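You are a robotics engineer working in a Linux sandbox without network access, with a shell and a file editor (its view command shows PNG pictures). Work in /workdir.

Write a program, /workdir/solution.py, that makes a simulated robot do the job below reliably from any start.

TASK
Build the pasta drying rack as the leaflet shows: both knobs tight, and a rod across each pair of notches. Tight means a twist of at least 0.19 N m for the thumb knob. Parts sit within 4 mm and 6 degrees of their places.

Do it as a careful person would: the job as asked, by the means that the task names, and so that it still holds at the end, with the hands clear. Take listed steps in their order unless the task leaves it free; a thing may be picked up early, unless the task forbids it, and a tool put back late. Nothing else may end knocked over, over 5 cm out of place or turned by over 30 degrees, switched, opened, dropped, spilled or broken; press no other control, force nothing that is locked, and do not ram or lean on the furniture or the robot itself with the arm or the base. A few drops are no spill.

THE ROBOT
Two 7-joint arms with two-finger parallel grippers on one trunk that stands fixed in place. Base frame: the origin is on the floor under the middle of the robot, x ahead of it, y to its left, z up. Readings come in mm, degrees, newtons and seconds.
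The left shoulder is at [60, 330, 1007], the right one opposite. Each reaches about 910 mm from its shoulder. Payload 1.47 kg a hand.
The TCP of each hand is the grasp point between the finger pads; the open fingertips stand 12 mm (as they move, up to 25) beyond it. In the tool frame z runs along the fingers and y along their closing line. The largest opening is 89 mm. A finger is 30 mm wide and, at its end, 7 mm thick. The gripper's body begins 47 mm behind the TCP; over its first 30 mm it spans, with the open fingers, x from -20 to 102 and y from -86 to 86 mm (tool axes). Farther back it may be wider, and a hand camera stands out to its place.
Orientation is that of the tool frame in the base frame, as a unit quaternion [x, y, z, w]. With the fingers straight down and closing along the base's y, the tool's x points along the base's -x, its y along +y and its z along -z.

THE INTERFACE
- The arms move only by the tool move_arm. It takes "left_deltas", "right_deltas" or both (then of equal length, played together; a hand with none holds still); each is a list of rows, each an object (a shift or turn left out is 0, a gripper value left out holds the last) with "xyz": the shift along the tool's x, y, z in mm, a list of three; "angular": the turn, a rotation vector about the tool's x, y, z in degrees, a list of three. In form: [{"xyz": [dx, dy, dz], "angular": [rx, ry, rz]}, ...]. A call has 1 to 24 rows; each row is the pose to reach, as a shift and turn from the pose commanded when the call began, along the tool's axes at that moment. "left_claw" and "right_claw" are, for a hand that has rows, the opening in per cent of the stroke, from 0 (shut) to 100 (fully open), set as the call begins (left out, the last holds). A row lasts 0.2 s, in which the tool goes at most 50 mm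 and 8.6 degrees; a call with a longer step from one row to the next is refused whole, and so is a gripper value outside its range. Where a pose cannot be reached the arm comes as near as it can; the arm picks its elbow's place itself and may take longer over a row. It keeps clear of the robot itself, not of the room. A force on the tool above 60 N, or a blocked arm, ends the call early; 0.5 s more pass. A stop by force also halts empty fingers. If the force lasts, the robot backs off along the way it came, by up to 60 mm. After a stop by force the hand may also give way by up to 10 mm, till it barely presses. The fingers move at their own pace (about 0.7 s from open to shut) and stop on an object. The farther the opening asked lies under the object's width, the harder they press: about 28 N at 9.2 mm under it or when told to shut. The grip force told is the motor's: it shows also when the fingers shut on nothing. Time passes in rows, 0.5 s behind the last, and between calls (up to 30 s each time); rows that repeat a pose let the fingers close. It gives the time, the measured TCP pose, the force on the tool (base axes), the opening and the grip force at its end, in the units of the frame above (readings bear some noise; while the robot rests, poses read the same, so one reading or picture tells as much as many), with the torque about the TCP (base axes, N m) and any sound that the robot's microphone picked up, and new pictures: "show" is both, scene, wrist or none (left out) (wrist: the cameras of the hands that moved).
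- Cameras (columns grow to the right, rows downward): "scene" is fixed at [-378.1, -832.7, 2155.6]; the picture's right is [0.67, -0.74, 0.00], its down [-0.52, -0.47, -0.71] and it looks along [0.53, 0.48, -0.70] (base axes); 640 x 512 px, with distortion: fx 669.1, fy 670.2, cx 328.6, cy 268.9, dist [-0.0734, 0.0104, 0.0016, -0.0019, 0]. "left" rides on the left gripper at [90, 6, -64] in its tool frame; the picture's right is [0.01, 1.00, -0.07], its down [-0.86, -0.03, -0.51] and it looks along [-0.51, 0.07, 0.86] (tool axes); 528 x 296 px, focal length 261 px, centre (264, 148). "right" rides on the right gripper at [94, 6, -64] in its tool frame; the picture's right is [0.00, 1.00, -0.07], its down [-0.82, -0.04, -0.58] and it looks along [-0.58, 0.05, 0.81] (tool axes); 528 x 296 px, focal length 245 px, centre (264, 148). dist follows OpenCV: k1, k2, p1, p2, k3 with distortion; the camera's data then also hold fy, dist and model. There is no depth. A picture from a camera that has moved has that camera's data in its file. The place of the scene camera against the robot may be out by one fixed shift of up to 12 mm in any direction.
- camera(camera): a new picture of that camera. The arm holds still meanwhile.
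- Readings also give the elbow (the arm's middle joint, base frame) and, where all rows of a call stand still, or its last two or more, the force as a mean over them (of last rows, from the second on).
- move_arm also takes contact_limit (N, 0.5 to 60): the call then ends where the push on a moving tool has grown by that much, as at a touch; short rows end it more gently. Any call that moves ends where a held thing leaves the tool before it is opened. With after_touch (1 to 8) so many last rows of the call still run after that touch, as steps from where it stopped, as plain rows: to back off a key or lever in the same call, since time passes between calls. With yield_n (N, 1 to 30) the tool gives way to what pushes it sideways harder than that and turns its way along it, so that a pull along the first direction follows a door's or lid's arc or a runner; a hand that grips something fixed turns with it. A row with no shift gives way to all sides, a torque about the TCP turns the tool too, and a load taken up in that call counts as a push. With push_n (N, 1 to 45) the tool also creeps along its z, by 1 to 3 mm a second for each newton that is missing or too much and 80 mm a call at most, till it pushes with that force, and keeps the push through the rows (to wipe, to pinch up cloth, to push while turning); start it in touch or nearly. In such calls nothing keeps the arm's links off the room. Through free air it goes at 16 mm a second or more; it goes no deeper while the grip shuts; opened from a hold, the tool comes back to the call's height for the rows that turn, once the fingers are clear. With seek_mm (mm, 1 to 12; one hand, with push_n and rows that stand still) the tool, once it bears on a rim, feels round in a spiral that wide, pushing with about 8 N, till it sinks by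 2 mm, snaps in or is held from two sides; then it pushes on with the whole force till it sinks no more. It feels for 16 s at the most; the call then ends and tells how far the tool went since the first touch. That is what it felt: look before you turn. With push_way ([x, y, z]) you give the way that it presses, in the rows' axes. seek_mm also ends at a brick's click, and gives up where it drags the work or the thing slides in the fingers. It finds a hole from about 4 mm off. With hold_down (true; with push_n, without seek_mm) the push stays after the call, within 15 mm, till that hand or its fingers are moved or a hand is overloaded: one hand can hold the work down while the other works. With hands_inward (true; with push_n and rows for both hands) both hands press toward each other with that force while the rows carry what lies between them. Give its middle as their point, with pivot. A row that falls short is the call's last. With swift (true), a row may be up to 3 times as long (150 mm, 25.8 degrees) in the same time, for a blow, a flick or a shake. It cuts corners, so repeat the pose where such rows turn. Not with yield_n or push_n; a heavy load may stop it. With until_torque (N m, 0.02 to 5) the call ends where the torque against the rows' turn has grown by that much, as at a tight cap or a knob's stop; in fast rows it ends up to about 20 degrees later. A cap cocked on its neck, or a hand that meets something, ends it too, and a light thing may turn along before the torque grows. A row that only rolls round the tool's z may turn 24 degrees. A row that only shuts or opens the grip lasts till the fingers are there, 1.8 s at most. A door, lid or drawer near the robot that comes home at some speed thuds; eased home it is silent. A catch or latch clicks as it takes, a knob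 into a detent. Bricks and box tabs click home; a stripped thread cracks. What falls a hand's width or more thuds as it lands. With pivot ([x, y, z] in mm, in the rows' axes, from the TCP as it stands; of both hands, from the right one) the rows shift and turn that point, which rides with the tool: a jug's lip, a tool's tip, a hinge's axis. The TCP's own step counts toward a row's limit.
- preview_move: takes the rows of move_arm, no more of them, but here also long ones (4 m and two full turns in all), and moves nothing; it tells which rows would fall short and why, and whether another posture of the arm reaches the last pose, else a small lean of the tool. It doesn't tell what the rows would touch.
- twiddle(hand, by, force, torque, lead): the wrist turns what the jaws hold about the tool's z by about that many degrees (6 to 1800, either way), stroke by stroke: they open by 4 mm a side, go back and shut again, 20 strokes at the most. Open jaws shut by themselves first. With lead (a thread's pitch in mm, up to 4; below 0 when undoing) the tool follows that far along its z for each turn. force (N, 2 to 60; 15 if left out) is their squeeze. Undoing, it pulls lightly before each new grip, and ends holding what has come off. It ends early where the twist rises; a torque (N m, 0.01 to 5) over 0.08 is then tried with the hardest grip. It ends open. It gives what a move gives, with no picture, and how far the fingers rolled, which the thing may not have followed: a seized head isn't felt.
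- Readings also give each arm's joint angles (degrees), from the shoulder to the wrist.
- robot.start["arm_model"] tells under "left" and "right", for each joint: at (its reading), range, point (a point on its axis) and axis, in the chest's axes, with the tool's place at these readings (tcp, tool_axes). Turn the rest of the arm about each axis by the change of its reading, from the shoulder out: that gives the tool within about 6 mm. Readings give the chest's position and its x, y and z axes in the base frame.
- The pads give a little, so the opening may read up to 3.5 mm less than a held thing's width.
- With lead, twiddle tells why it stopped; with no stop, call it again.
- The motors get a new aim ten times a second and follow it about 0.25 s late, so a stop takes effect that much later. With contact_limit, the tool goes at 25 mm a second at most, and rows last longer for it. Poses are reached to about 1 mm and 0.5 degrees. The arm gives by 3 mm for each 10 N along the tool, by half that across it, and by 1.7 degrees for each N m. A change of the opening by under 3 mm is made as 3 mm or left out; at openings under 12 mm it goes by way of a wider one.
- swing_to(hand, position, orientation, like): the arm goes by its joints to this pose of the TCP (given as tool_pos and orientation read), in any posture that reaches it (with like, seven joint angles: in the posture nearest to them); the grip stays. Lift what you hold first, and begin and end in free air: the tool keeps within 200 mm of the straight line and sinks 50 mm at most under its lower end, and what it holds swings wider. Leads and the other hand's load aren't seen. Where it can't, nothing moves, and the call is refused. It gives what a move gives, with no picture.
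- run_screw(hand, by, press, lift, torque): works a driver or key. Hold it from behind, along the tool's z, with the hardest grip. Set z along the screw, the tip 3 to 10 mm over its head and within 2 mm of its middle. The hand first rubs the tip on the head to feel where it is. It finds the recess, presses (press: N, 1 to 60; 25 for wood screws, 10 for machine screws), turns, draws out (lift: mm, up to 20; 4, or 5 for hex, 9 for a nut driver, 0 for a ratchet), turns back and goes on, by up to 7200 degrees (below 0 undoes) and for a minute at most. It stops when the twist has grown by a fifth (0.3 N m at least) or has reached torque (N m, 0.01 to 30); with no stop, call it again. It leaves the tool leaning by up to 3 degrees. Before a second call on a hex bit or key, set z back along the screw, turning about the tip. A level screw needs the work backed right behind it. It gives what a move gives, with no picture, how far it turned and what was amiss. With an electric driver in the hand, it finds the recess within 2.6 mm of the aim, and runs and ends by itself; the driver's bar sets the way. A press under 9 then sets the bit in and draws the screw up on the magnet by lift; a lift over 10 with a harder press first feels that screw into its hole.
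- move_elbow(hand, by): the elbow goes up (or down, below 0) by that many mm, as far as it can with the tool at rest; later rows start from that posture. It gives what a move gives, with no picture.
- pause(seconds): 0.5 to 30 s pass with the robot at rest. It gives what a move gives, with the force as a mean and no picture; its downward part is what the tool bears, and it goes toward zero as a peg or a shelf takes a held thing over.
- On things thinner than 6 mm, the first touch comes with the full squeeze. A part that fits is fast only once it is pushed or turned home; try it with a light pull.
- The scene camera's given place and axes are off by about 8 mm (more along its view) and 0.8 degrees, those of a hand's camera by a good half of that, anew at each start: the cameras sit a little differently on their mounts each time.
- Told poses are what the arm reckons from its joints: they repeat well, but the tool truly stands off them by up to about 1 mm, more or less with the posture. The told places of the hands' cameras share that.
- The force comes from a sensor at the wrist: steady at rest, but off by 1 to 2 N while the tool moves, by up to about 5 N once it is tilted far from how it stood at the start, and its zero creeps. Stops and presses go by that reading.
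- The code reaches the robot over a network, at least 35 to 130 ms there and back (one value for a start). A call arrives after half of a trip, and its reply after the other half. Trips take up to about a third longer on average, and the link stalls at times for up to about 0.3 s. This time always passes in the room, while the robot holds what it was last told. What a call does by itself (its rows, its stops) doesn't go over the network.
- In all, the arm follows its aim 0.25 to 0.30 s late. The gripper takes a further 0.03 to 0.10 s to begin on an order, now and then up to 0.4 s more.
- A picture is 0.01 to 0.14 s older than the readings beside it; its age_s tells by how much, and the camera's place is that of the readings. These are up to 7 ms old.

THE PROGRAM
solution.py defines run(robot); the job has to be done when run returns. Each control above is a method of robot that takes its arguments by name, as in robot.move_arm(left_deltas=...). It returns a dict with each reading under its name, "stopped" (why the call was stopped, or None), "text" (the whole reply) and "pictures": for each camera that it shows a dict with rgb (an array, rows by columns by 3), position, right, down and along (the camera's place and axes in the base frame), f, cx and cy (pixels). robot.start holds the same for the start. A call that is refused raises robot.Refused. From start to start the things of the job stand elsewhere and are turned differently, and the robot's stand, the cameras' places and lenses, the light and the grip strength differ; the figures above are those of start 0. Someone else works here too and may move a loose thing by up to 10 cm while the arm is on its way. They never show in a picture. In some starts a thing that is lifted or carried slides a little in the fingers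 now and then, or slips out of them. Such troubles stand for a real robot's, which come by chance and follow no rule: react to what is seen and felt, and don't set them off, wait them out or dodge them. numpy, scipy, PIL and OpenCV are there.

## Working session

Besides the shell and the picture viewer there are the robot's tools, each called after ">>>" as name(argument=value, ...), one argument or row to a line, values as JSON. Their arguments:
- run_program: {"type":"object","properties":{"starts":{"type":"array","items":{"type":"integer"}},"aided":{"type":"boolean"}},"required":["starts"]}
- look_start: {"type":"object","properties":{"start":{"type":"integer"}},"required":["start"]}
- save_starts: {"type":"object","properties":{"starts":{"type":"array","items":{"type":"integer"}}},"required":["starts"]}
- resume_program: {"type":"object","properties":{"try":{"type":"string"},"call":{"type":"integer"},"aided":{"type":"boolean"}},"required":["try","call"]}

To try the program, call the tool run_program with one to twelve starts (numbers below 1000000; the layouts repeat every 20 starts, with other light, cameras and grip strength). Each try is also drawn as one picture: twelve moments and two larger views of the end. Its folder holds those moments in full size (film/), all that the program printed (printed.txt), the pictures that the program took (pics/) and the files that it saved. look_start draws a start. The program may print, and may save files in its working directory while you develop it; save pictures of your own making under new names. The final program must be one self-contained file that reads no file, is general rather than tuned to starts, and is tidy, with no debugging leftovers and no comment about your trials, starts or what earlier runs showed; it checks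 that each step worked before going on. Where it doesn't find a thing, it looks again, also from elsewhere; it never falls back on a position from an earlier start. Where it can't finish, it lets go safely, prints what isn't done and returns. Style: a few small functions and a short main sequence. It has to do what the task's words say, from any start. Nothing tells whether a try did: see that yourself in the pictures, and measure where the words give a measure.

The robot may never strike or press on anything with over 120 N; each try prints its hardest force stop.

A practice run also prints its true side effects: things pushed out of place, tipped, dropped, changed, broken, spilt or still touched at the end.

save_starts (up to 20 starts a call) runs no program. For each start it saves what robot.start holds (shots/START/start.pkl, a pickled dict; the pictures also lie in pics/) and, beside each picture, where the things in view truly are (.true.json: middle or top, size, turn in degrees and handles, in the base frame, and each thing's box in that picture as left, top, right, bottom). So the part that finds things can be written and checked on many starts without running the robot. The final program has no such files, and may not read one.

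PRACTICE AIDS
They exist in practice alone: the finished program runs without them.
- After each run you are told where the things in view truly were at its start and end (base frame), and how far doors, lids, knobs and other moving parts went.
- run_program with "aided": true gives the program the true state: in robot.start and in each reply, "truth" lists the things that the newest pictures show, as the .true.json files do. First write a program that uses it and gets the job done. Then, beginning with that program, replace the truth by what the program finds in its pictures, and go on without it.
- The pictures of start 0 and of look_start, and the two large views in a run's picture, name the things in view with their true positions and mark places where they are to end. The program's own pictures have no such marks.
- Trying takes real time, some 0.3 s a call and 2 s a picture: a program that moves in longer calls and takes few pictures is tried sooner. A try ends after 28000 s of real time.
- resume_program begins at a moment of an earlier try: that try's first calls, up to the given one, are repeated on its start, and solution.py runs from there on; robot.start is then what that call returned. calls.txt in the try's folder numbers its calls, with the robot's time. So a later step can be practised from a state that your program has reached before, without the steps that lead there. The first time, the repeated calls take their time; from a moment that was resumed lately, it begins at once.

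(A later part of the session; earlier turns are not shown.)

View /workdir/dev/scenes0.png

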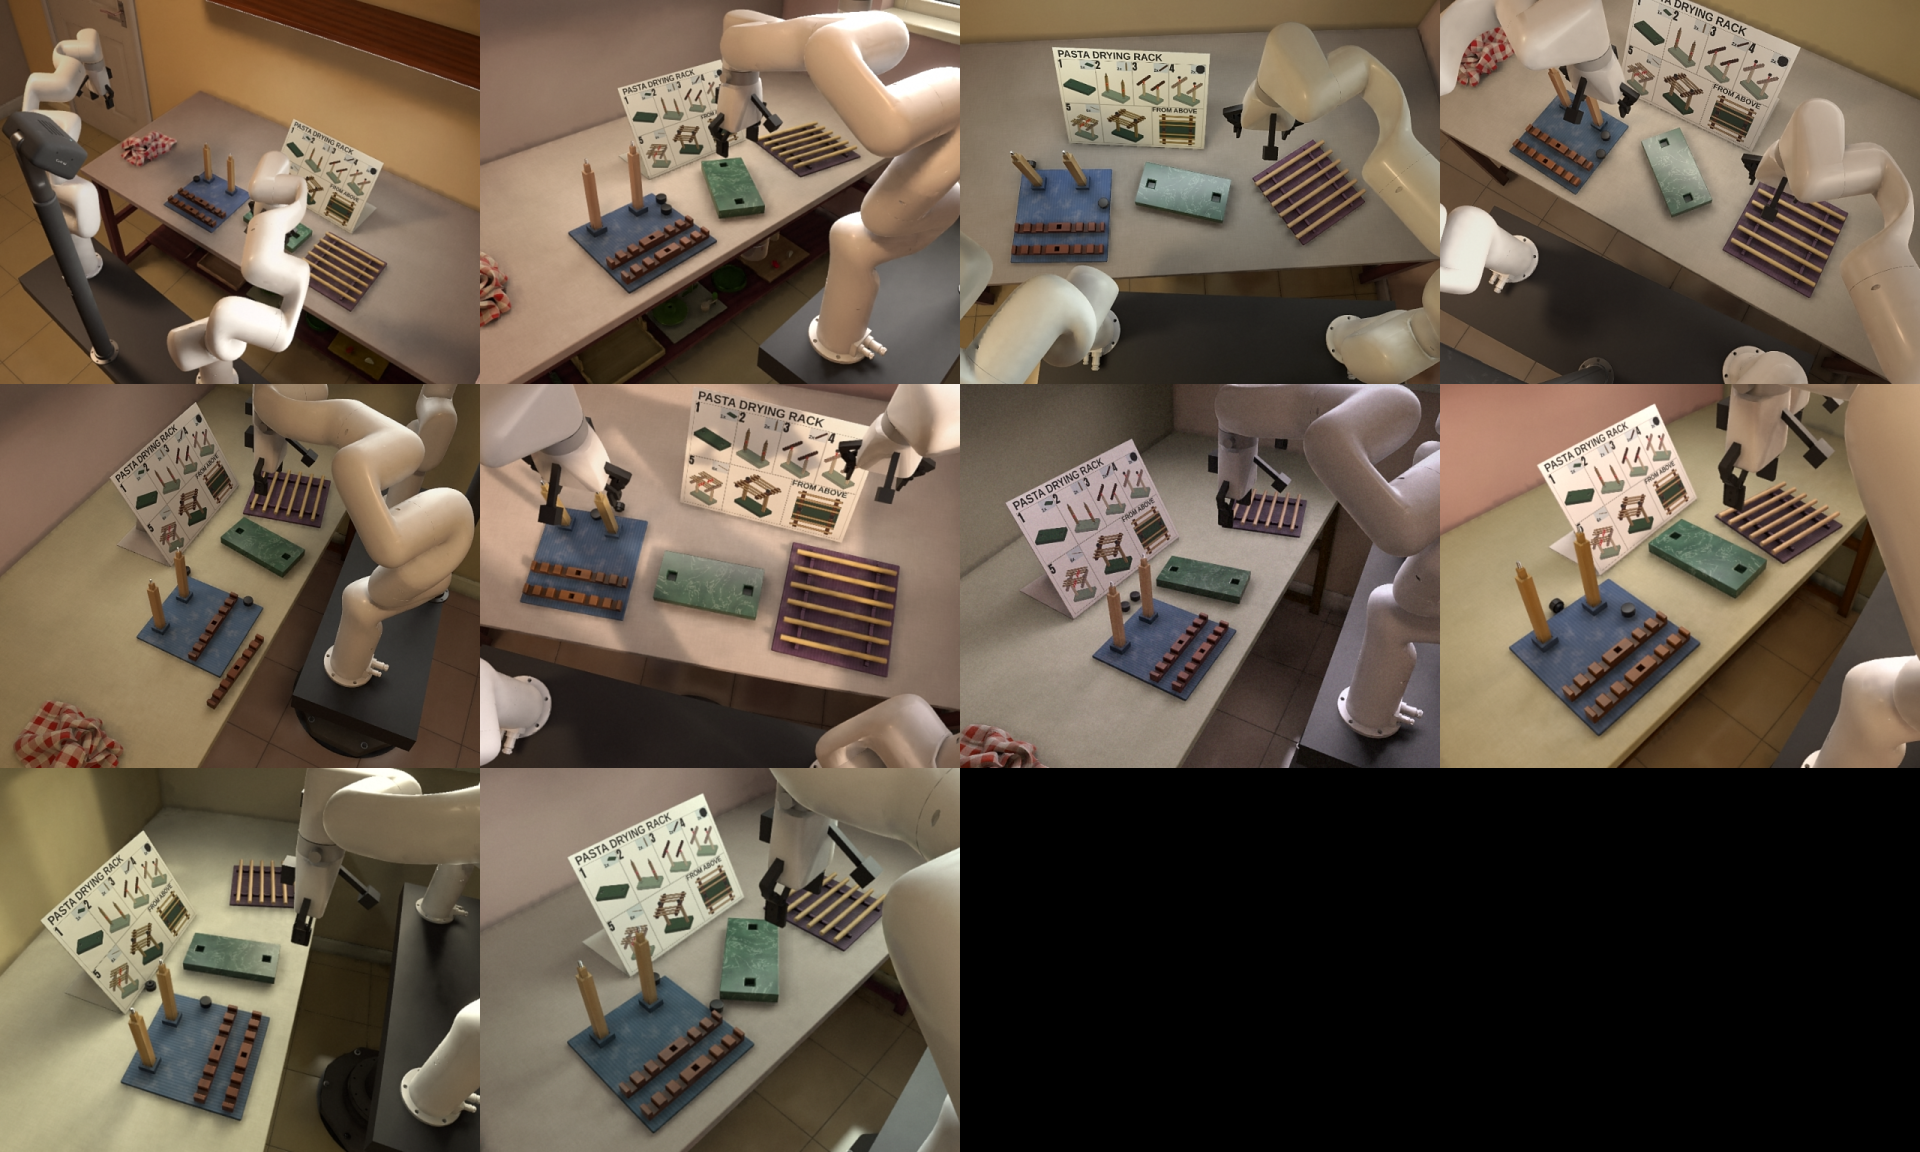

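View /workdir/dev/scenes1.png

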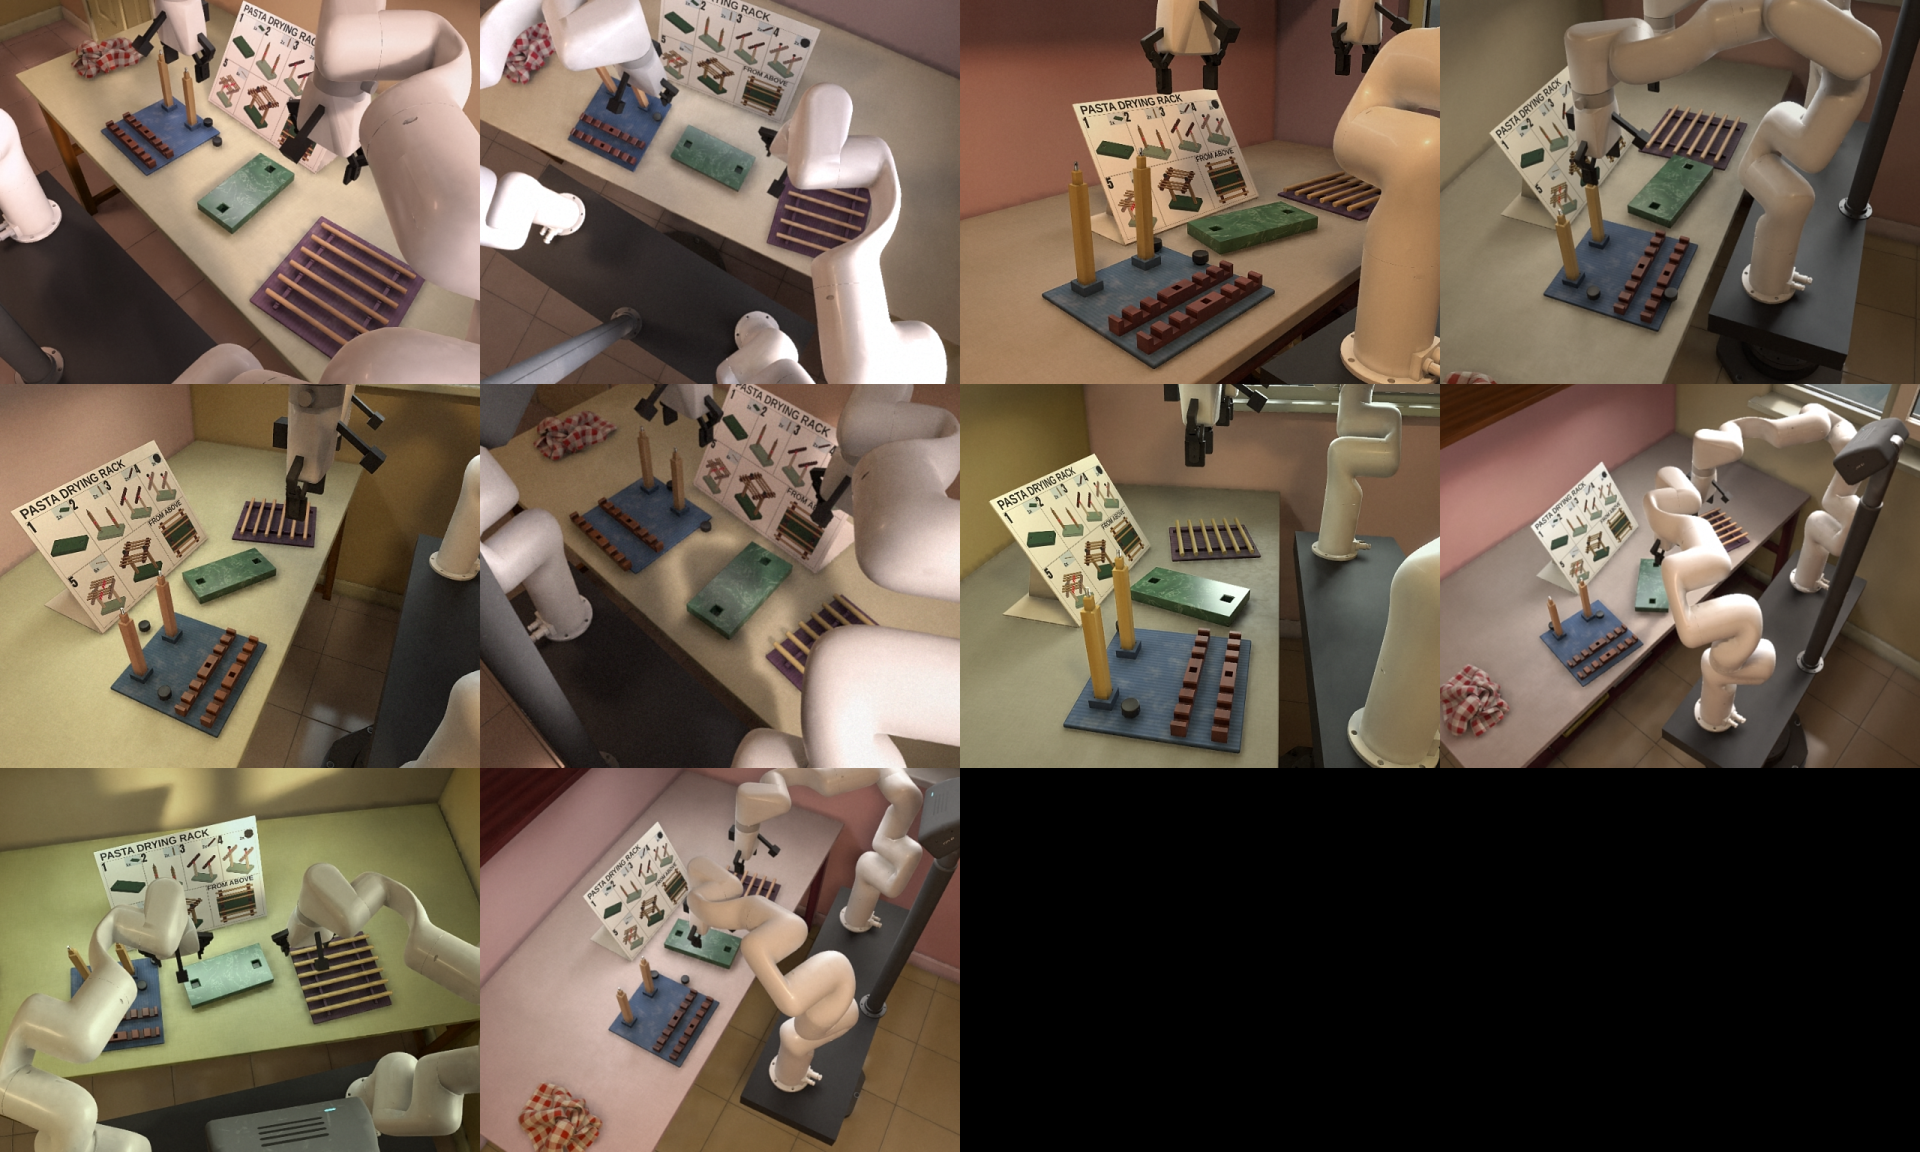

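```bash
cd /workdir && cat > dev/lib0.py <<'E'
import numpy as np, cv2, pickle, json
from scipy.spatial.transform import Rotation as Rot

def down(yaw=0.0, pitch=0.0):
    """fingers down; yaw about base z; pitch>0 lifts fingers toward tool -x (away from camera)"""
    return Rot.from_euler('z', yaw, degrees=True) * Rot.from_quat([0,1,0,0]) * Rot.from_euler('y', -pitch, degrees=True)

class Arm:
    def __init__(s, robot, hand):
        s.r=robot; s.h=hand; s.last=robot.start
        s.sync()
    def sync(s):
        s.p=s.pos.copy(); s.R=s.rot
    @property
    def pos(s): return np.array(s.last[s.h+'_tool_pos'],float)
    @property
    def rot(s): return Rot.from_quat(s.last[s.h+'_orientation'])
    @property
    def width(s): return s.last[s.h+'_gripper_width']
    @property
    def force(s): return np.array(s.last[s.h+'_ft_force'])
    def rows(s,p,R,step=40,ang=8):
        d=s.R.inv().apply(np.array(p)-s.p); a=(s.R.inv()*R).as_rotvec(degrees=True)
        n=int(max(1,np.ceil(np.linalg.norm(d)/step),np.ceil(np.linalg.norm(a)/ang)))
        return d,a,n
    def go(s,p=None,R=None,claw=None,step=40,hold=0,**kw):
        p=s.p if p is None else np.array(p,float); R=s.R if R is None else R
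        while True:
            d,a,n=s.rows(p,R,step)
            m=min(n,24-hold)
            rows=[{'xyz':(d*(i+1)/n).tolist(),'angular':(a*(i+1)/n).tolist()} for i in range(m)]
            rows+= [rows[-1]]*hold
            args={s.h+'_deltas':rows}
            if claw is not None: args[s.h+'_claw']=claw
            s.last=s.r.move_arm(**args,**kw)
            s.p=s.p+s.R.apply(d*m/n); s.R=s.R*Rot.from_rotvec(a*m/n,degrees=True)
            if s.last['stopped'] or any(k in kw for k in ('push_n','yield_n')):
                print('STOP',s.last['stopped']); s.sync(); break
            if m==n: break
        return s.last
    def pic(s):
        s.last=s.r.camera(camera=s.h)
        return s.last['pictures'][s.h]
    def say(s,tag=''):
        l=s.last;h=s.h
        print(tag,'t',l['t'],'pos',l[h+'_tool_pos'],'err',np.round(s.pos-s.p,1),np.round((s.rot*s.R.inv()).as_rotvec(degrees=True),1),'F',l[h+'_ft_force'],'T',l[h+'_torque'],'w',l[h+'_gripper_width'],l[h+'_grasp_force'],'q',l[h+'_joint angles'],l['stopped'])
def things(rep,name): return [t for t in rep['truth'] if name in t['name']]
E
cat dev/lib0.py > solution.py; cat >> solution.py <<'E'
def run(robot):
    print(robot.start['truth'])
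    print(dir(robot))
    L=Arm(robot,'left'); Rr=Arm(robot,'right')
    st=robot.start
    lf=np.array(things(st,'leaflet')[0]['centre'])
    base=things(st,'base')[0]; bc=np.array(base['centre'])
    L.go([330,400,1100],down(0)); L.say()
    for dy,dz in ((-60,60),(60,60),(-60,-30),(60,-30)):
        Rr.go([lf[0]-150,lf[1]+dy,lf[2]+dz+50],down(0,30)); Rr.say(); Rr.pic()
    Rr.go([lf[0]-220,lf[1],lf[2]+100],down(0,30)); Rr.say(); Rr.pic()
    print(Rr.last['text'])
    Rr.go([bc[0],bc[1],bc[2]+100],down(0)); Rr.say(); Rr.pic()
    rod=np.array(things(st,'rod')[2]['centre'])
    Rr.go(rod+[0,0,100],down(0)); Rr.say(); Rr.pic()
    Rr.go(rod+[0,60,50],down(90)); Rr.say(); Rr.pic()
    Rr.go([350,-350,1100],down(0)); Rr.say()
    for p in things(st,'post'):
        c=np.array(p['centre']); top=p['foot_top_z'][1]
        L.go([c[0],c[1],top+25],down(0)); L.say(); L.pic()
    L.go([c[0]-40,c[1],top+25],down(0,40)); L.say(); L.pic()
    for p in things(st,'crossbar'):
        c=np.array(p['centre']); 
        L.go([c[0],c[1],top+25],down(0)); L.say(); L.pic()
        L.go([c[0],c[1],c[2]+35],down(0)); L.say(); L.pic()
        L.go([c[0],c[1],top+25],down(0)); L.say()
        break
    for p in things(st,'knob'):
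        c=np.array(p['centre']); 
        L.go([c[0]+40,c[1],top+25],down(0)); L.say(); L.pic()
    robot.camera(camera='scene')
E
```

```text
(no output)
```

>>> run_program(
  starts=[7],
  aided=true,
)

```text
start 7: the program ran to its end; ended at 36 s after 34 calls; force stops 0; side effects: none; picture: runs/003_start7/film.png
truly, at the start (base frame, mm): green marble base middle [530.0, 6.0, 760.0], turned -3.0 degrees; rack post middle [647.0, 405.0, 862.0], turned 84.0 degrees; notched crossbar middle [443.0, 352.0, 766.0], turned -96.0 degrees; rack post middle [634.0, 278.0, 862.0], turned -96.0 degrees; notched crossbar middle [504.0, 345.0, 766.0], turned -96.0 degrees; drying rod middle [369.0, -211.0, 770.0], turned 165.0 degrees; drying rod middle [406.0, -221.0, 770.0], turned 165.0 degrees; drying rod middle [441.0, -230.0, 770.0], turned -15.0 degrees; drying rod middle [478.0, -240.0, 770.0], turned -15.0 degrees; drying rod middle [515.0, -250.0, 770.0], turned -15.0 degrees; drying rod middle [552.0, -260.0, 770.0], turned -15.0 degrees; thumb knob middle [697.0, 327.0, 760.0], turned 96.0 degrees; thumb knob middle [562.0, 251.0, 765.0], turned 70.0 degrees; purple drying mat middle [460.0, -235.0, 757.0], turned -105.0 degrees; pasta rack leaflet middle [787.0, 0.0, 869.0], turned -90.0 degrees; blue drying mat middle [549.0, 340.0, 758.0], turned -96.0 degrees
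truly, at the end (base frame, mm): green marble base middle [530.0, 6.0, 760.0], turned -3.0 degrees; rack post middle [647.0, 405.0, 862.0], turned 84.0 degrees; notched crossbar middle [443.0, 352.0, 766.0], turned -96.0 degrees; rack post middle [634.0, 278.0, 862.0], turned -96.0 degrees; notched crossbar middle [504.0, 345.0, 766.0], turned -96.0 degrees; drying rod middle [369.0, -211.0, 770.0], turned 165.0 degrees; drying rod middle [406.0, -221.0, 770.0], turned 165.0 degrees; drying rod middle [441.0, -230.0, 770.0], turned -15.0 degrees; drying rod middle [478.0, -240.0, 770.0], turned -15.0 degrees; drying rod middle [515.0, -250.0, 770.0], turned -15.0 degrees; drying rod middle [552.0, -260.0, 770.0], turned -15.0 degrees; thumb knob middle [697.0, 327.0, 760.0], turned 96.0 degrees; thumb knob middle [562.0, 251.0, 765.0], turned 70.0 degrees; blue drying mat middle [549.0, 340.0, 758.0], turned -96.0 degrees; pasta rack leaflet middle [787.0, 0.0, 869.0], turned -90.0 degrees; purple drying mat middle [460.0, -235.0, 757.0], turned -105.0 degrees
.1 pos [637.3, 59.2, 888.4] err [ 0.3 -0.8 -0.6] [ 0.   0.3 -0.1] F [0.0, 0.8, 0.6] T [-0.1, 0.05, -0.06] w 88.7 0.1 q [66.0, 39.5, -35.2, 92.7, 4.4, 30.2, -141.4] None
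 t 11.3 pos [567.3, 0.7, 968.7] err [ 0.3  0.7 -0.3] [ 0.   0.3 -0.1] F [-0.4, 0.6, 0.8] T [-0.09, 0.02, -0.04] w 88.7 0.1 q [82.7, 16.6, -48.9, 112.5, -9.6, 32.8, -135.3] None
taken
 t 12.7 pos [530.5, 6.8, 861.0] err [0.5 0.8 1. ] [ 0.2  0.2 -0.1] F [-0.2, 0.6, 0.4] T [-0.07, -0.03, 0.01] w 88.7 0.3 q [62.5, 30.8, -32.2, 98.2, 19.5, 56.6, -156.8] None
 t 14.9 pos [440.8, -229.7, 870.0] err [-0.2  0.3  0. ] [ 0.3  0.2 -0.2] F [0.0, -0.4, 0.2] T [0.06, 0.01, 0.01] w 88.7 0.1 q [60.4, -8.7, -45.6, 140.9, -8.3, 45.6, -158.8] None
 t 17.6 pos [441.4, -183.9, 831.5] err [  0.4 -13.9  11.5] [  0.    0.  -20.8] F [-0.1, 0.0, 0.1] T [0.01, -0.02, 0.0] w 88.7 0.1 q [121.0, -94.8, -76.8, 132.9, -84.5, 102.9, -175.3] None
 t 20.7 pos [292.2, -320.0, 1111.6] err [-57.8  30.   11.6] [ -0.2   0.1 -20.9] F [-0.5, -0.1, 0.0] T [-0.01, -0.07, 0.0] w 88.7 0.0 q [90.5, -73.4, -31.4, 125.8, -35.1, 120.0, -97.7] None
 t 23.1 pos [647.2, 405.1, 996.5] err [0.2 0.1 0.5] [0.  0.2 0. ] F [0.1, 0.0, 0.6] T [0.02, 0.0, 0.0] w 88.7 0.1 q [127.0, -43.5, -108.4, 78.5, -40.8, 86.3, -164.3] None
 t 24.5 pos [633.6, 278.3, 996.3] err [-0.4  0.3  0.3] [0.1 0.  0.1] F [0.1, 0.0, 0.1] T [0.02, 0.01, 0.0] w 88.7 0.1 q [135.0, -41.0, -106.2, 84.0, -39.4, 84.2, -151.1] None
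 t 26.2 pos [593.1, 278.3, 995.3] err [-0.9  0.3 -0.7] [ 0.1 -0.1  0.1] F [-0.3, 0.2, -0.1] T [-0.02, -0.04, -0.02] w 88.7 0.0 q [78.3, -23.4, -71.3, 133.6, -65.4, 24.5, -125.2] None
 t 27.8 pos [442.7, 351.9, 996.2] err [-0.3 -0.1  0.2] [-0.2 -0.3  0.1] F [-0.1, 0.0, -0.2] T [0.02, -0.02, -0.01] w 88.7 0.1 q [70.9, -42.0, -58.5, 128.0, -35.5, 79.1, -152.1] None
 t 29.4 pos [442.0, 351.9, 800.6] err [-1.  -0.1 -0.4] [0.  0.1 0.2] F [0.2, -0.2, 0.0] T [0.03, 0.03, 0.0] w 88.7 0.1 q [89.2, -34.3, -94.6, 142.9, -50.4, 46.8, -146.6] None
 t 31.1 pos [442.5, 351.7, 995.6] err [-0.5 -0.3 -0.4] [-0.1 -0.2  0.2] F [-0.1, -0.4, 0.1] T [0.06, 0.0, 0.0] w 88.7 0.0 q [70.2, -40.9, -58.3, 128.1, -34.7, 78.6, -152.7] None
 t 34.1 pos [737.1, 327.9, 995.5] err [ 0.1  0.9 -0.5] [0.  0.  0.2] F [0.0, -0.2, 0.2] T [0.03, 0.0, -0.01] w 88.7 0.1 q [165.3, -60.0, -122.5, 31.6, -48.0, 100.4, -167.8] None
 t 36.4 pos [601.7, 251.0, 996.7] err [-0.3  0.   0.7] [0.  0.  0.2] F [-0.1, -0.2, 0.2] T [0.04, -0.02, 0.0] w 88.7 0.0 q [129.8, -38.0, -100.5, 92.3, -37.7, 81.7, -146.9] None
```

```bash
cd /workdir; ls runs/003_start7 runs/003_start7/pics; head -c 1500 runs/003_start7/calls.txt; sed -n 2p runs/003_start7/printed.txt; cat > dev/mont.py <<'E'
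import sys,cv2,numpy as np
out=sys.argv[1]; cols=int(sys.argv[2]); sc=float(sys.argv[3]); fs=sys.argv[4:]
ims=[]
for f in fs:
    i=cv2.imread(f); i=cv2.resize(i,None,fx=sc,fy=sc,interpolation=cv2.INTER_CUBIC if sc>1 else cv2.INTER_AREA)
    cv2.putText(i,'/'.join(f.replace('/pics','').split('/')[-2:]),(3,12),0,0.4,(0,255,255),1); ims.append(i)
H=max(i.shape[0] for i in ims);W=max(i.shape[1] for i in ims)
ims=[np.pad(i,((0,H-i.shape[0]),(0,W-i.shape[1]),(0,0))) for i in ims]
while len(ims)%cols: ims.append(np.zeros_like(ims[0]))
cv2.imwrite(out,np.vstack([np.hstack(ims[r:r+cols]) for r in range(0,len(ims),cols)]))
E
python3 dev/mont.py dev/a.png 2 1.8 $(ls runs/003_start7/pics/*right.png | sed -n 2,7p);  python3 dev/mont.py dev/b.png 2 1.6 $(ls runs/003_start7/pics/*left.png | sed -n 2,8p) $(ls runs/003_start7/pics/*right.png | sed -n 8p)
```

```text
runs/003_start7:
calls.txt
film
film.png
pics
printed.txt
solution.py

runs/003_start7/pics:
000_left.json
000_left.png
000_right.json
000_right.png
000_scene.json
000_scene.png
003_right.json
003_right.png
005_right.json
005_right.png
008_right.json
008_right.png
010_right.json
010_right.png
012_right.json
012_right.png
015_right.json
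015_right.png
017_right.json
017_right.png
019_right.json
019_right.png
023_left.json
023_left.png
025_left.json
025_left.png
028_left.json
028_left.png
030_left.json
030_left.png
032_left.json
032_left.png
036_left.json
036_left.png
038_left.json
038_left.png
039_scene.json
039_scene.png
1 1.8 s move_arm
2 3.5 s move_arm
3 3.6 s camera
4 4.9 s move_arm
5 5.0 s camera
6 7.1 s move_arm
7 7.1 s camera
8 9.1 s move_arm
9 9.1 s camera
10 11.3 s move_arm
11 11.3 s camera
12 12.7 s move_arm
13 12.8 s camera
14 14.9 s move_arm
15 14.9 s camera
16 17.6 s move_arm
17 17.7 s camera
18 20.7 s move_arm
19 23.1 s move_arm
20 23.1 s camera
21 24.5 s move_arm
22 24.5 s camera
23 26.2 s move_arm
24 26.2 s camera
25 27.8 s move_arm
26 27.9 s camera
27 29.4 s move_arm
28 29.5 s camera
29 31.1 s move_arm
30 34.1 s move_arm
31 34.1 s camera
32 36.4 s move_arm
33 36.4 s camera
34 36.5 s camera
['Refused', '__class__', '__copy__', '__deepcopy__', '__delattr__', '__dict__', '__dir__', '__doc__', '__eq__', '__firstlineno__', '__format__', '__ge__', '__getattr__', '__getattribute__', '__getstate__', '__gt__', '__hash__', '__init__', '__init_subclass__', '__le__', '__lt__', '__module__', '__ne__', '__new__', '__reduce__', '__reduce_ex__', '__repr__', '__setattr__', '__sizeof__', '__static_attributes__', '__str__', '__subclasshook__', '__weakref__', '_answer', '_n', 'start']
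```

View /workdir/dev/a.png

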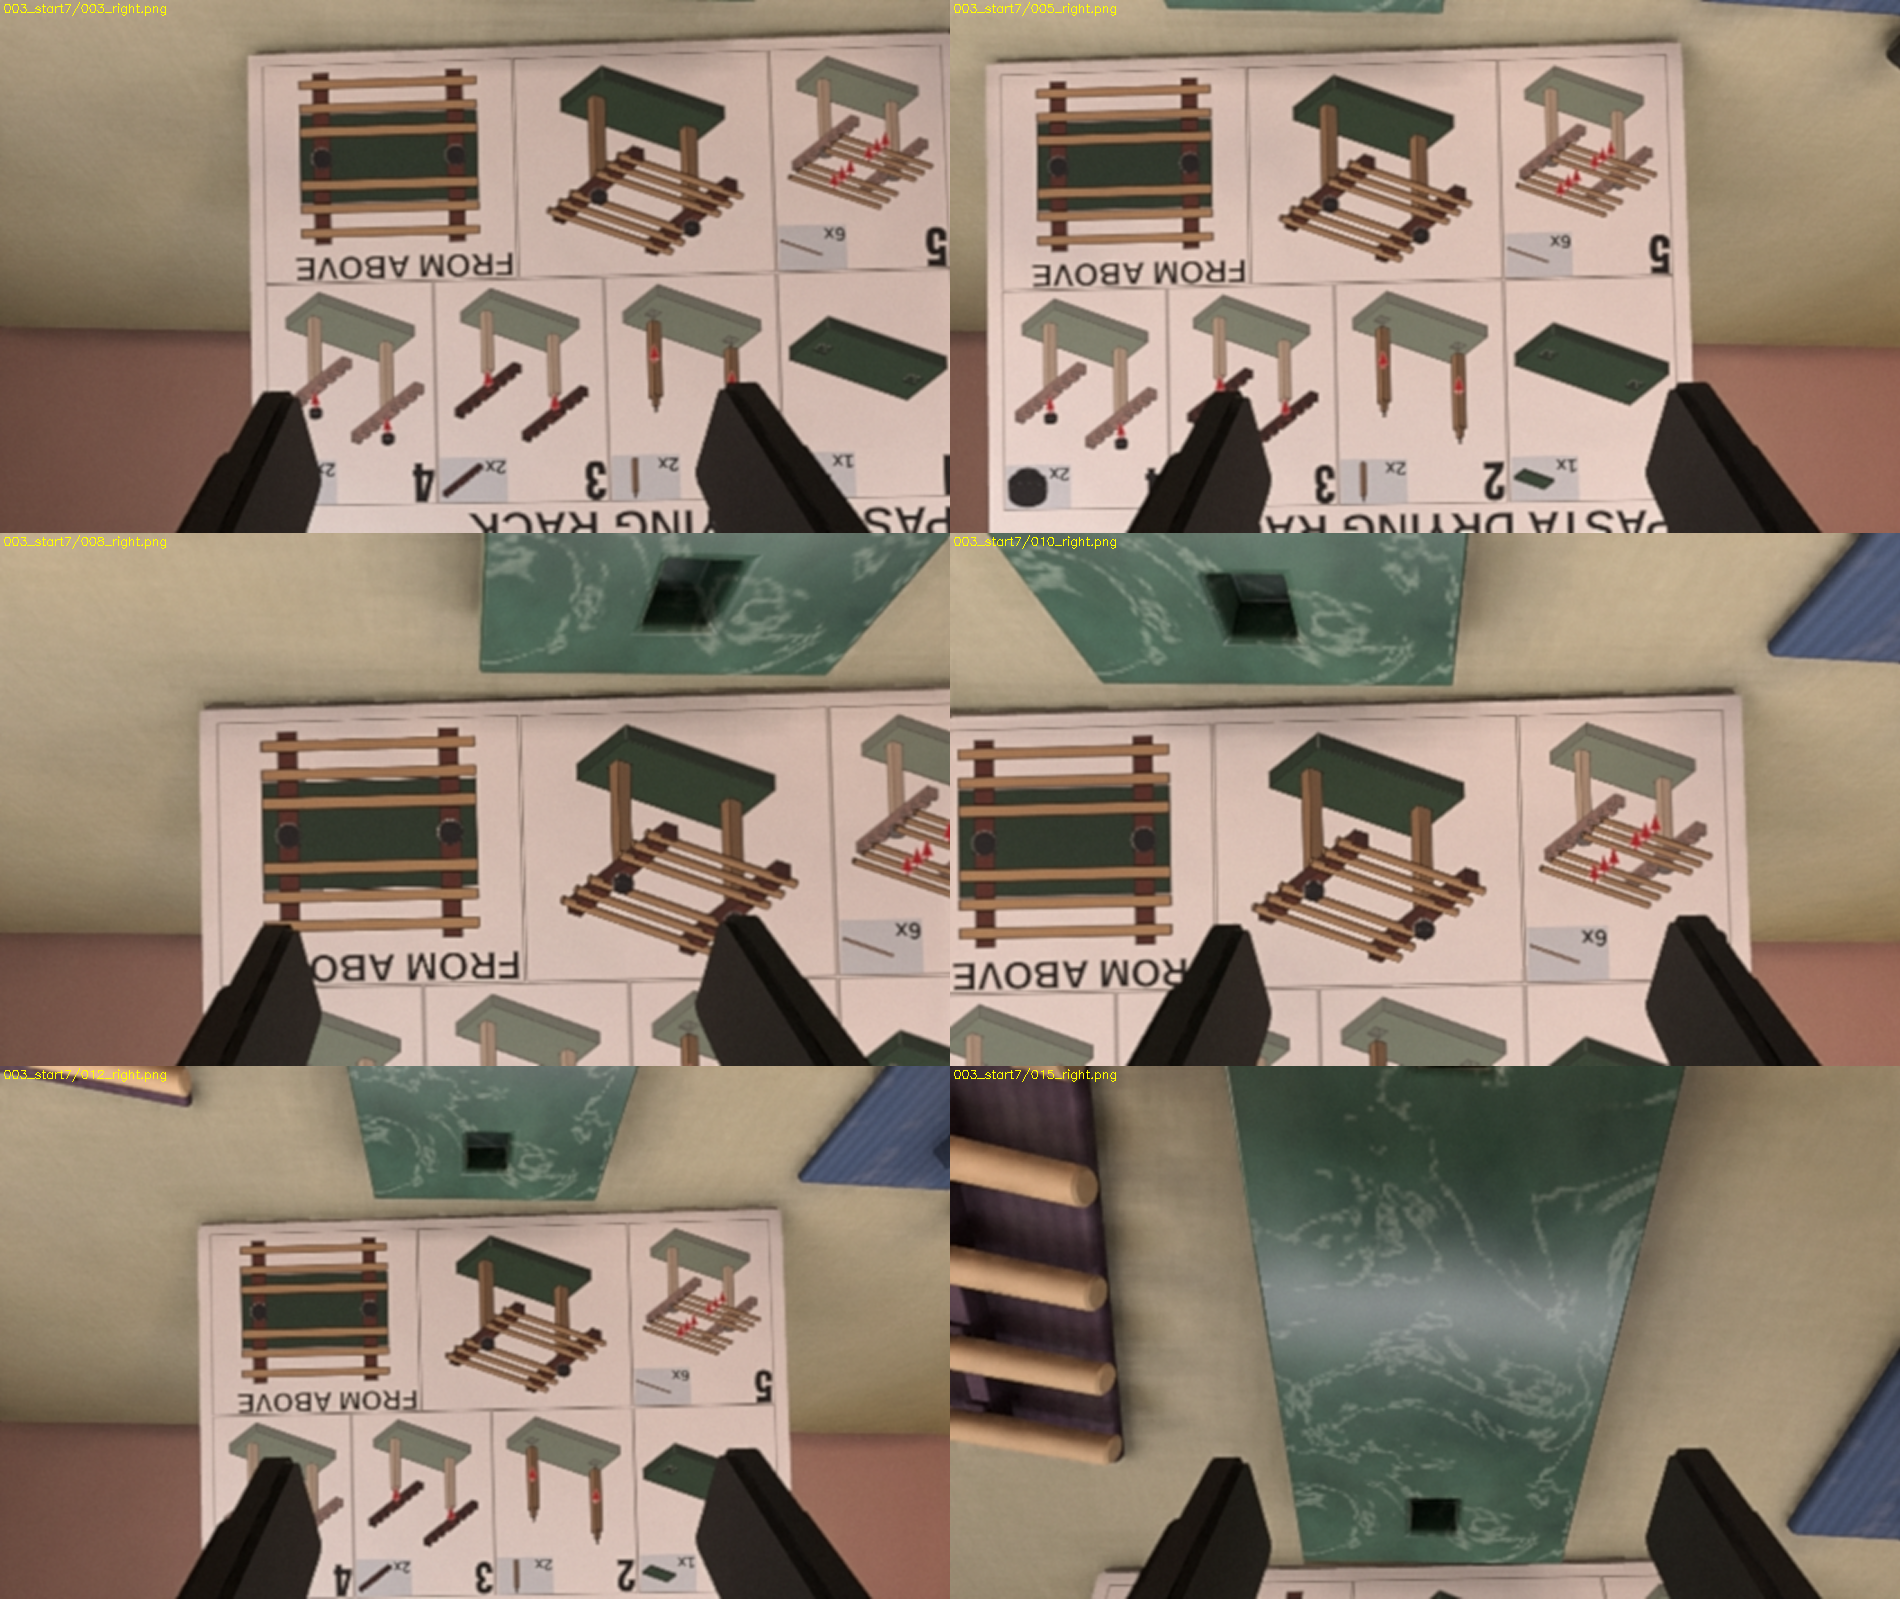

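View /workdir/dev/b.png

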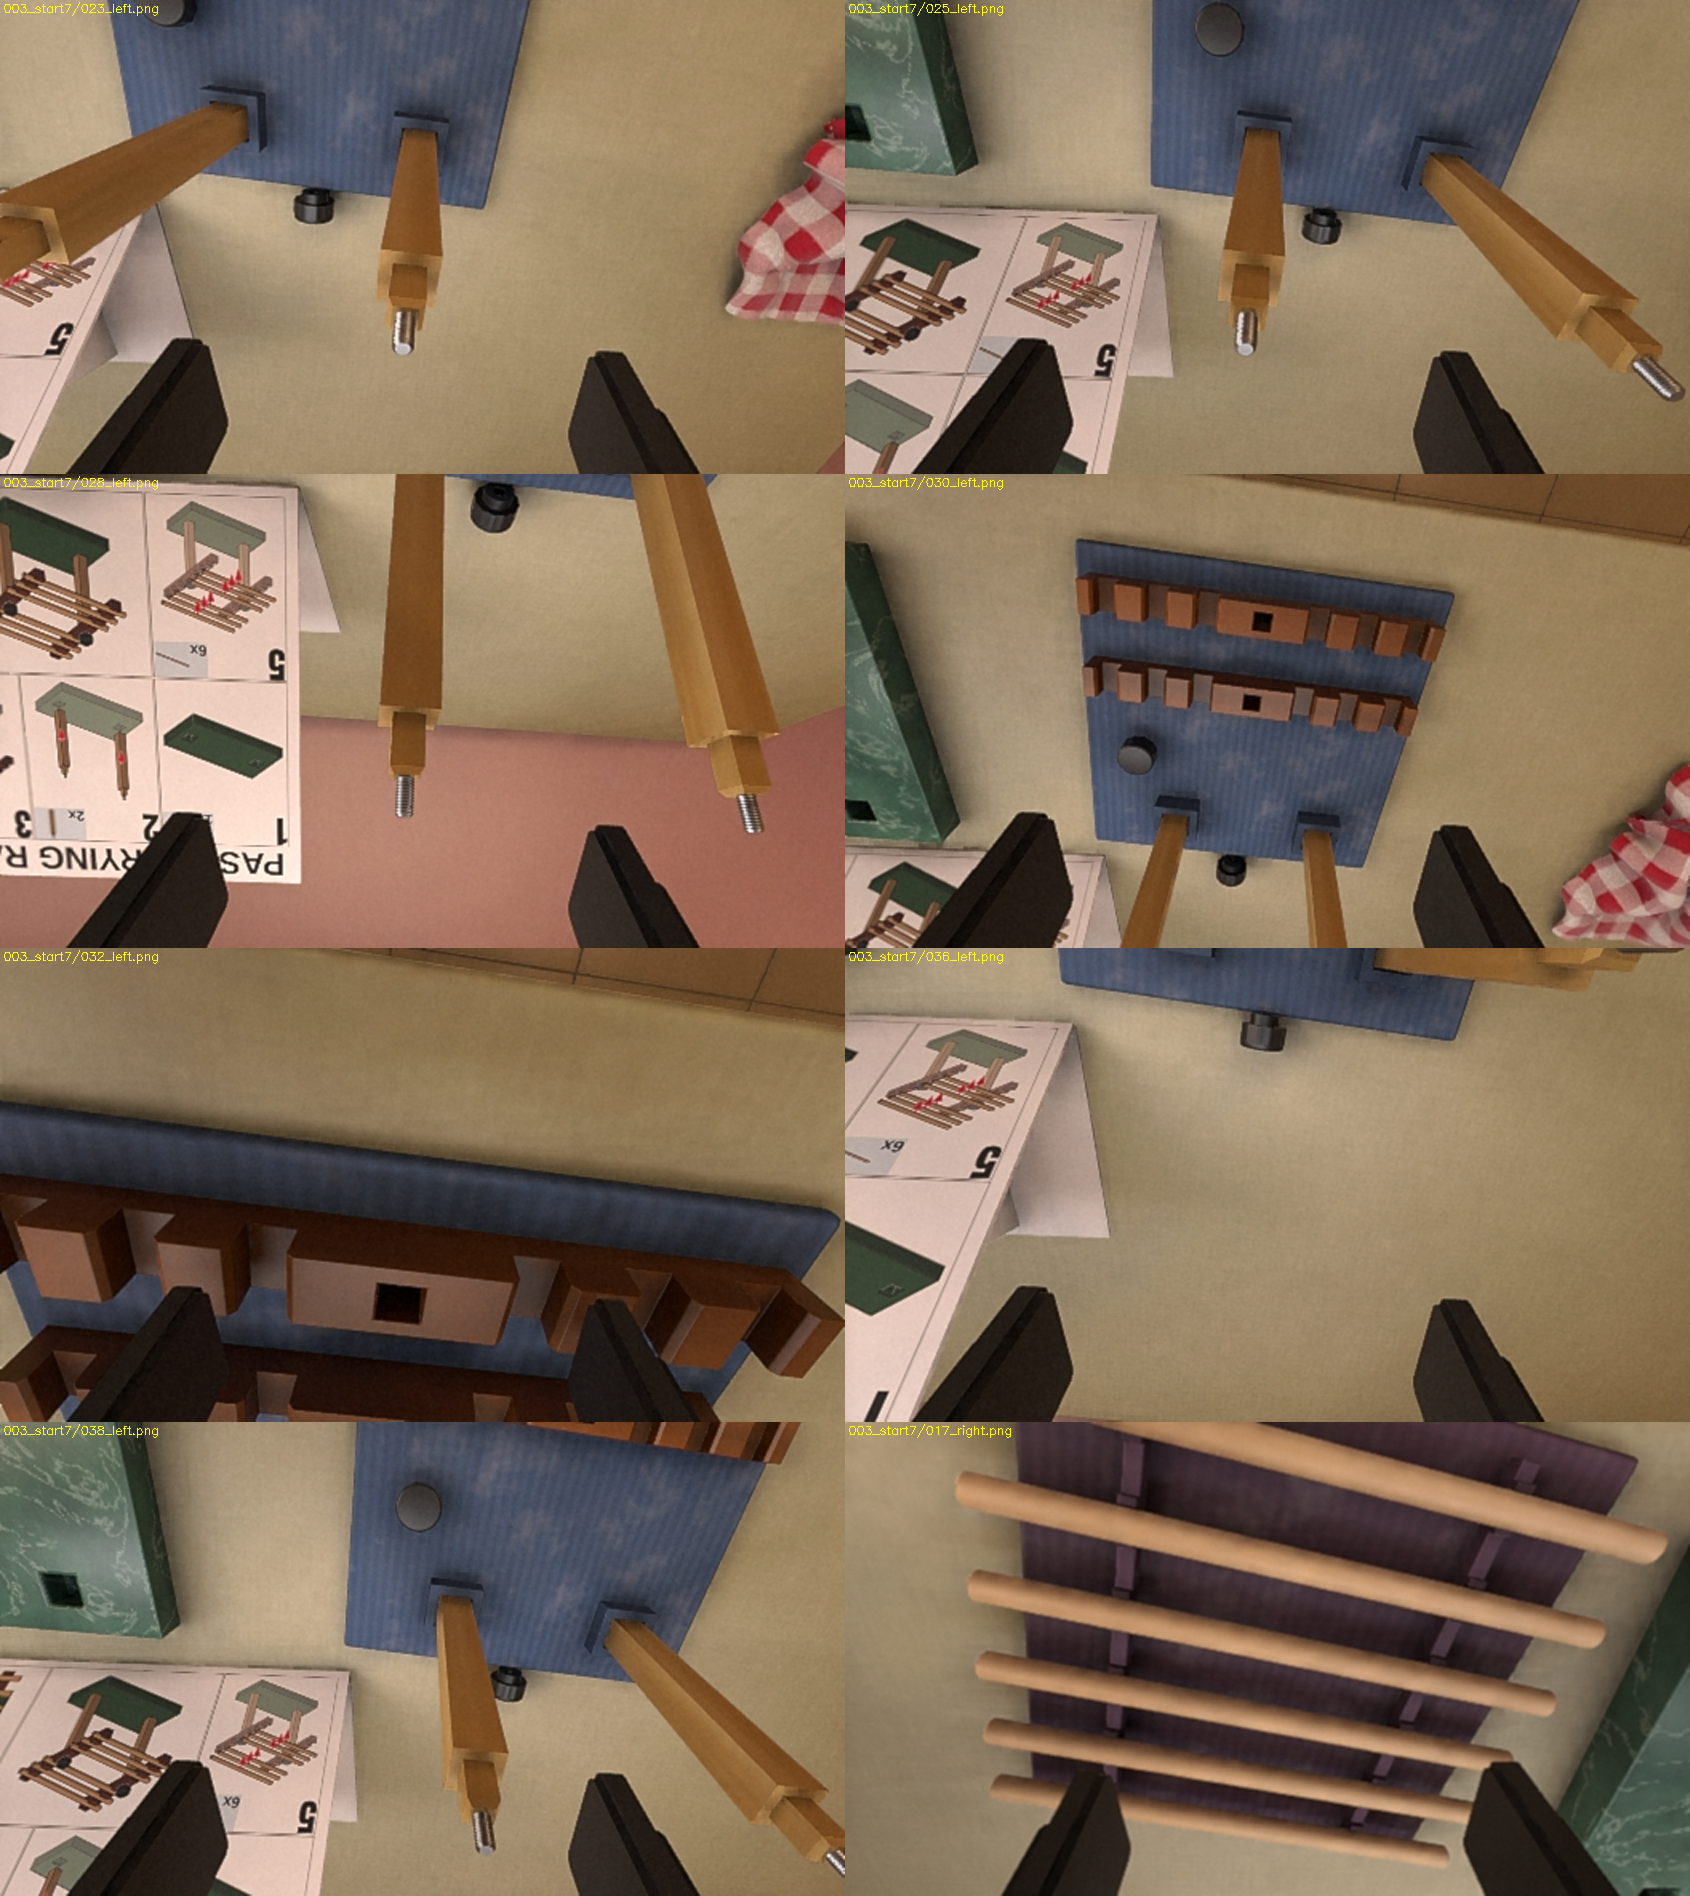

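>>> save_starts(
  starts=[20,21,22,23,24,25,26,27,28,29,30,31,32,33,34,35,36,37,38,39],
)

```text
shots/20: start.pkl, pics/000_scene.true.json, pics/000_right.true.json, pics/000_left.true.json
shots/21: start.pkl, pics/000_scene.true.json, pics/000_right.true.json, pics/000_left.true.json
shots/22: start.pkl, pics/000_scene.true.json, pics/000_right.true.json, pics/000_left.true.json
shots/23: start.pkl, pics/000_scene.true.json, pics/000_right.true.json, pics/000_left.true.json
shots/24: start.pkl, pics/000_scene.true.json, pics/000_right.true.json, pics/000_left.true.json
shots/25: start.pkl, pics/000_scene.true.json, pics/000_right.true.json, pics/000_left.true.json
shots/26: start.pkl, pics/000_scene.true.json, pics/000_right.true.json, pics/000_left.true.json
shots/27: start.pkl, pics/000_scene.true.json, pics/000_right.true.json, pics/000_left.true.json
shots/28: start.pkl, pics/000_scene.true.json, pics/000_right.true.json, pics/000_left.true.json
shots/29: start.pkl, pics/000_scene.true.json, pics/000_right.true.json, pics/000_left.true.json
shots/30: start.pkl, pics/000_scene.true.json, pics/000_right.true.json, pics/000_left.true.json
shots/31: start.pkl, pics/000_scene.true.json, pics/000_right.true.json, pics/000_left.true.json
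shots/32: start.pkl, pics/000_scene.true.json, pics/000_right.true.json, pics/000_left.true.json
shots/33: start.pkl, pics/000_scene.true.json, pics/000_right.true.json, pics/000_left.true.json
shots/34: start.pkl, pics/000_scene.true.json, pics/000_right.true.json, pics/000_left.true.json
shots/35: start.pkl, pics/000_scene.true.json, pics/000_right.true.json, pics/000_left.true.json
shots/36: start.pkl, pics/000_scene.true.json, pics/000_right.true.json, pics/000_left.true.json
shots/37: start.pkl, pics/000_scene.true.json, pics/000_right.true.json, pics/000_left.true.json
shots/38: start.pkl, pics/000_scene.true.json, pics/000_right.true.json, pics/000_left.true.json
shots/39: start.pkl, pics/000_scene.true.json, pics/000_right.true.json, pics/000_left.true.json
```

```bash
cd /workdir && cat > dev/summ2.py <<'E'
import json,pickle,sys,numpy as np,os
def load(s):
    d=pickle.load(open(f'shots/{s}/start.pkl','rb'))
    th={}
    for c in ('scene','left','right'):
        for t in json.load(open(f'shots/{s}/pics/000_{c}.true.json'))['things']:
            th[(t['name'],tuple(t.get('centre',t.get('top',[0]))))]=t
    return d,[t for k,t in sorted(th.items())]
if __name__=='__main__':
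  for s in map(int,sys.argv[1:]):
    d,th=load(s)
    o=f"{s} {'dist' in d['pictures']['left'] or 'dist' in d['pictures']['right'] or ''}"
    for t in th:
        n=t['name']
        if any(k in n for k in ('base','knob','crossbar')) or (t.get('tilt') and 'rod' not in n):
            o+=f" {n.split()[-1][:4]}{[int(x) for x in t['centre']]}{int(t['yaw'])}"+(f"/T{t['tilt']}" if t['tilt'] else '')+(f" L{t['size'][0]:.0f}" if 'base' in n else '')
        if not any(k in n for k in ('base','knob','crossbar','mat','post','rod','leaflet','napkin')): o+=' '+n
    print(o.replace(', ',','))
E
python3 dev/summ2.py $(seq 20 39)
```

```text
20  base[663,-67,750]-91 L244 cros[497,232,755]-86 cros[556,236,755]-86 knob[643,353,754]165 knob[711,348,754]105
21  base[574,107,762]-33 L256 cros[479,431,767]-93 cros[540,427,767]-93 knob[612,319,766]30 knob[660,297,766]-71
22  base[443,119,762]-100 L252 cros[263,450,767]-87 cros[324,454,767]-87 knob[399,342,766]-126 knob[510,560,761]-88/T86
23  base[459,46,758]-134 L236 cros[331,386,763]-98 cros[387,378,763]-98 knob[417,258,762]15 knob[473,273,762]-34
24  base[410,37,753]165 L234 cros[315,458,750]-98 cros[418,362,758]-95 knob[366,255,757]-67 knob[577,217,750]-147/T6
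25  base[414,13,744]-88 L232 cros[311,302,749]-87 cros[367,305,749]-87 knob[521,316,748]-116 knob[554,280,744]85/T86
26  base[533,104,759]-173 L226 cros[419,354,764]-94 cros[474,350,764]-94 knob[661,242,755]102 knob[663,287,755]14
27  base[530,6,760]-3 L256 cros[443,352,766]-96 cros[504,345,766]-96 knob[562,251,765]70 knob[700,339,760]79/T89
28  base[591,118,753]-170 L247 cros[455,394,758]-85 cros[515,399,758]-85 knob[593,289,757]-143 knob[744,285,749]-177/T180
29  base[584,55,763]-57 L250 cros[483,371,768]-96 cros[543,364,768]-96 knob[554,221,760]76/T6 knob[708,250,767]103
30  base[474,38,745]3 L228 cros[371,381,750]-93 cros[426,378,750]-93 knob[545,224,741]-157 knob[577,295,749]24
31  base[432,37,753]-87 L229 cros[292,343,758]-86 cros[347,347,758]-86 knob[456,252,757]-45 knob[504,350,757]-126
32  base[485,137,754]-100 L252 cros[294,438,759]-84 cros[355,445,759]-84 knob[432,331,758]-17 knob[534,359,758]-75
33  base[382,112,757]82 L258 cros[280,413,762]-90 cros[342,414,762]-90 knob[252,459,761]173 knob[413,515,761]-3
34  base[597,-21,754]55 L222 cros[442,265,758]-89 cros[495,266,758]-89 knob[541,352,757]-11 knob[688,224,750]97
35  base[389,90,764]-175 L243 cros[247,439,769]-92 cros[336,429,769]-90 knob[469,287,760]132 knob[508,458,768]146
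36  base[423,-15,751]-17 L250 cros[308,253,757]-91 cros[368,252,757]-91 knob[451,342,756]10 knob[532,133,756]-8
37  base[510,23,751]-58 L238 cros[445,364,756]-104 cros[501,350,756]-104 knob[578,247,755]-94 knob[681,377,755]-32
38  base[491,-37,758]-83 L246 cros[373,296,763]-94 cros[432,292,763]-94 knob[510,205,762]-81 knob[581,156,762]-88
39  base[511,31,756]5 L246 cros[390,338,762]-92 cros[449,336,762]-92 knob[496,189,752]166 knob[595,223,761]-77
```

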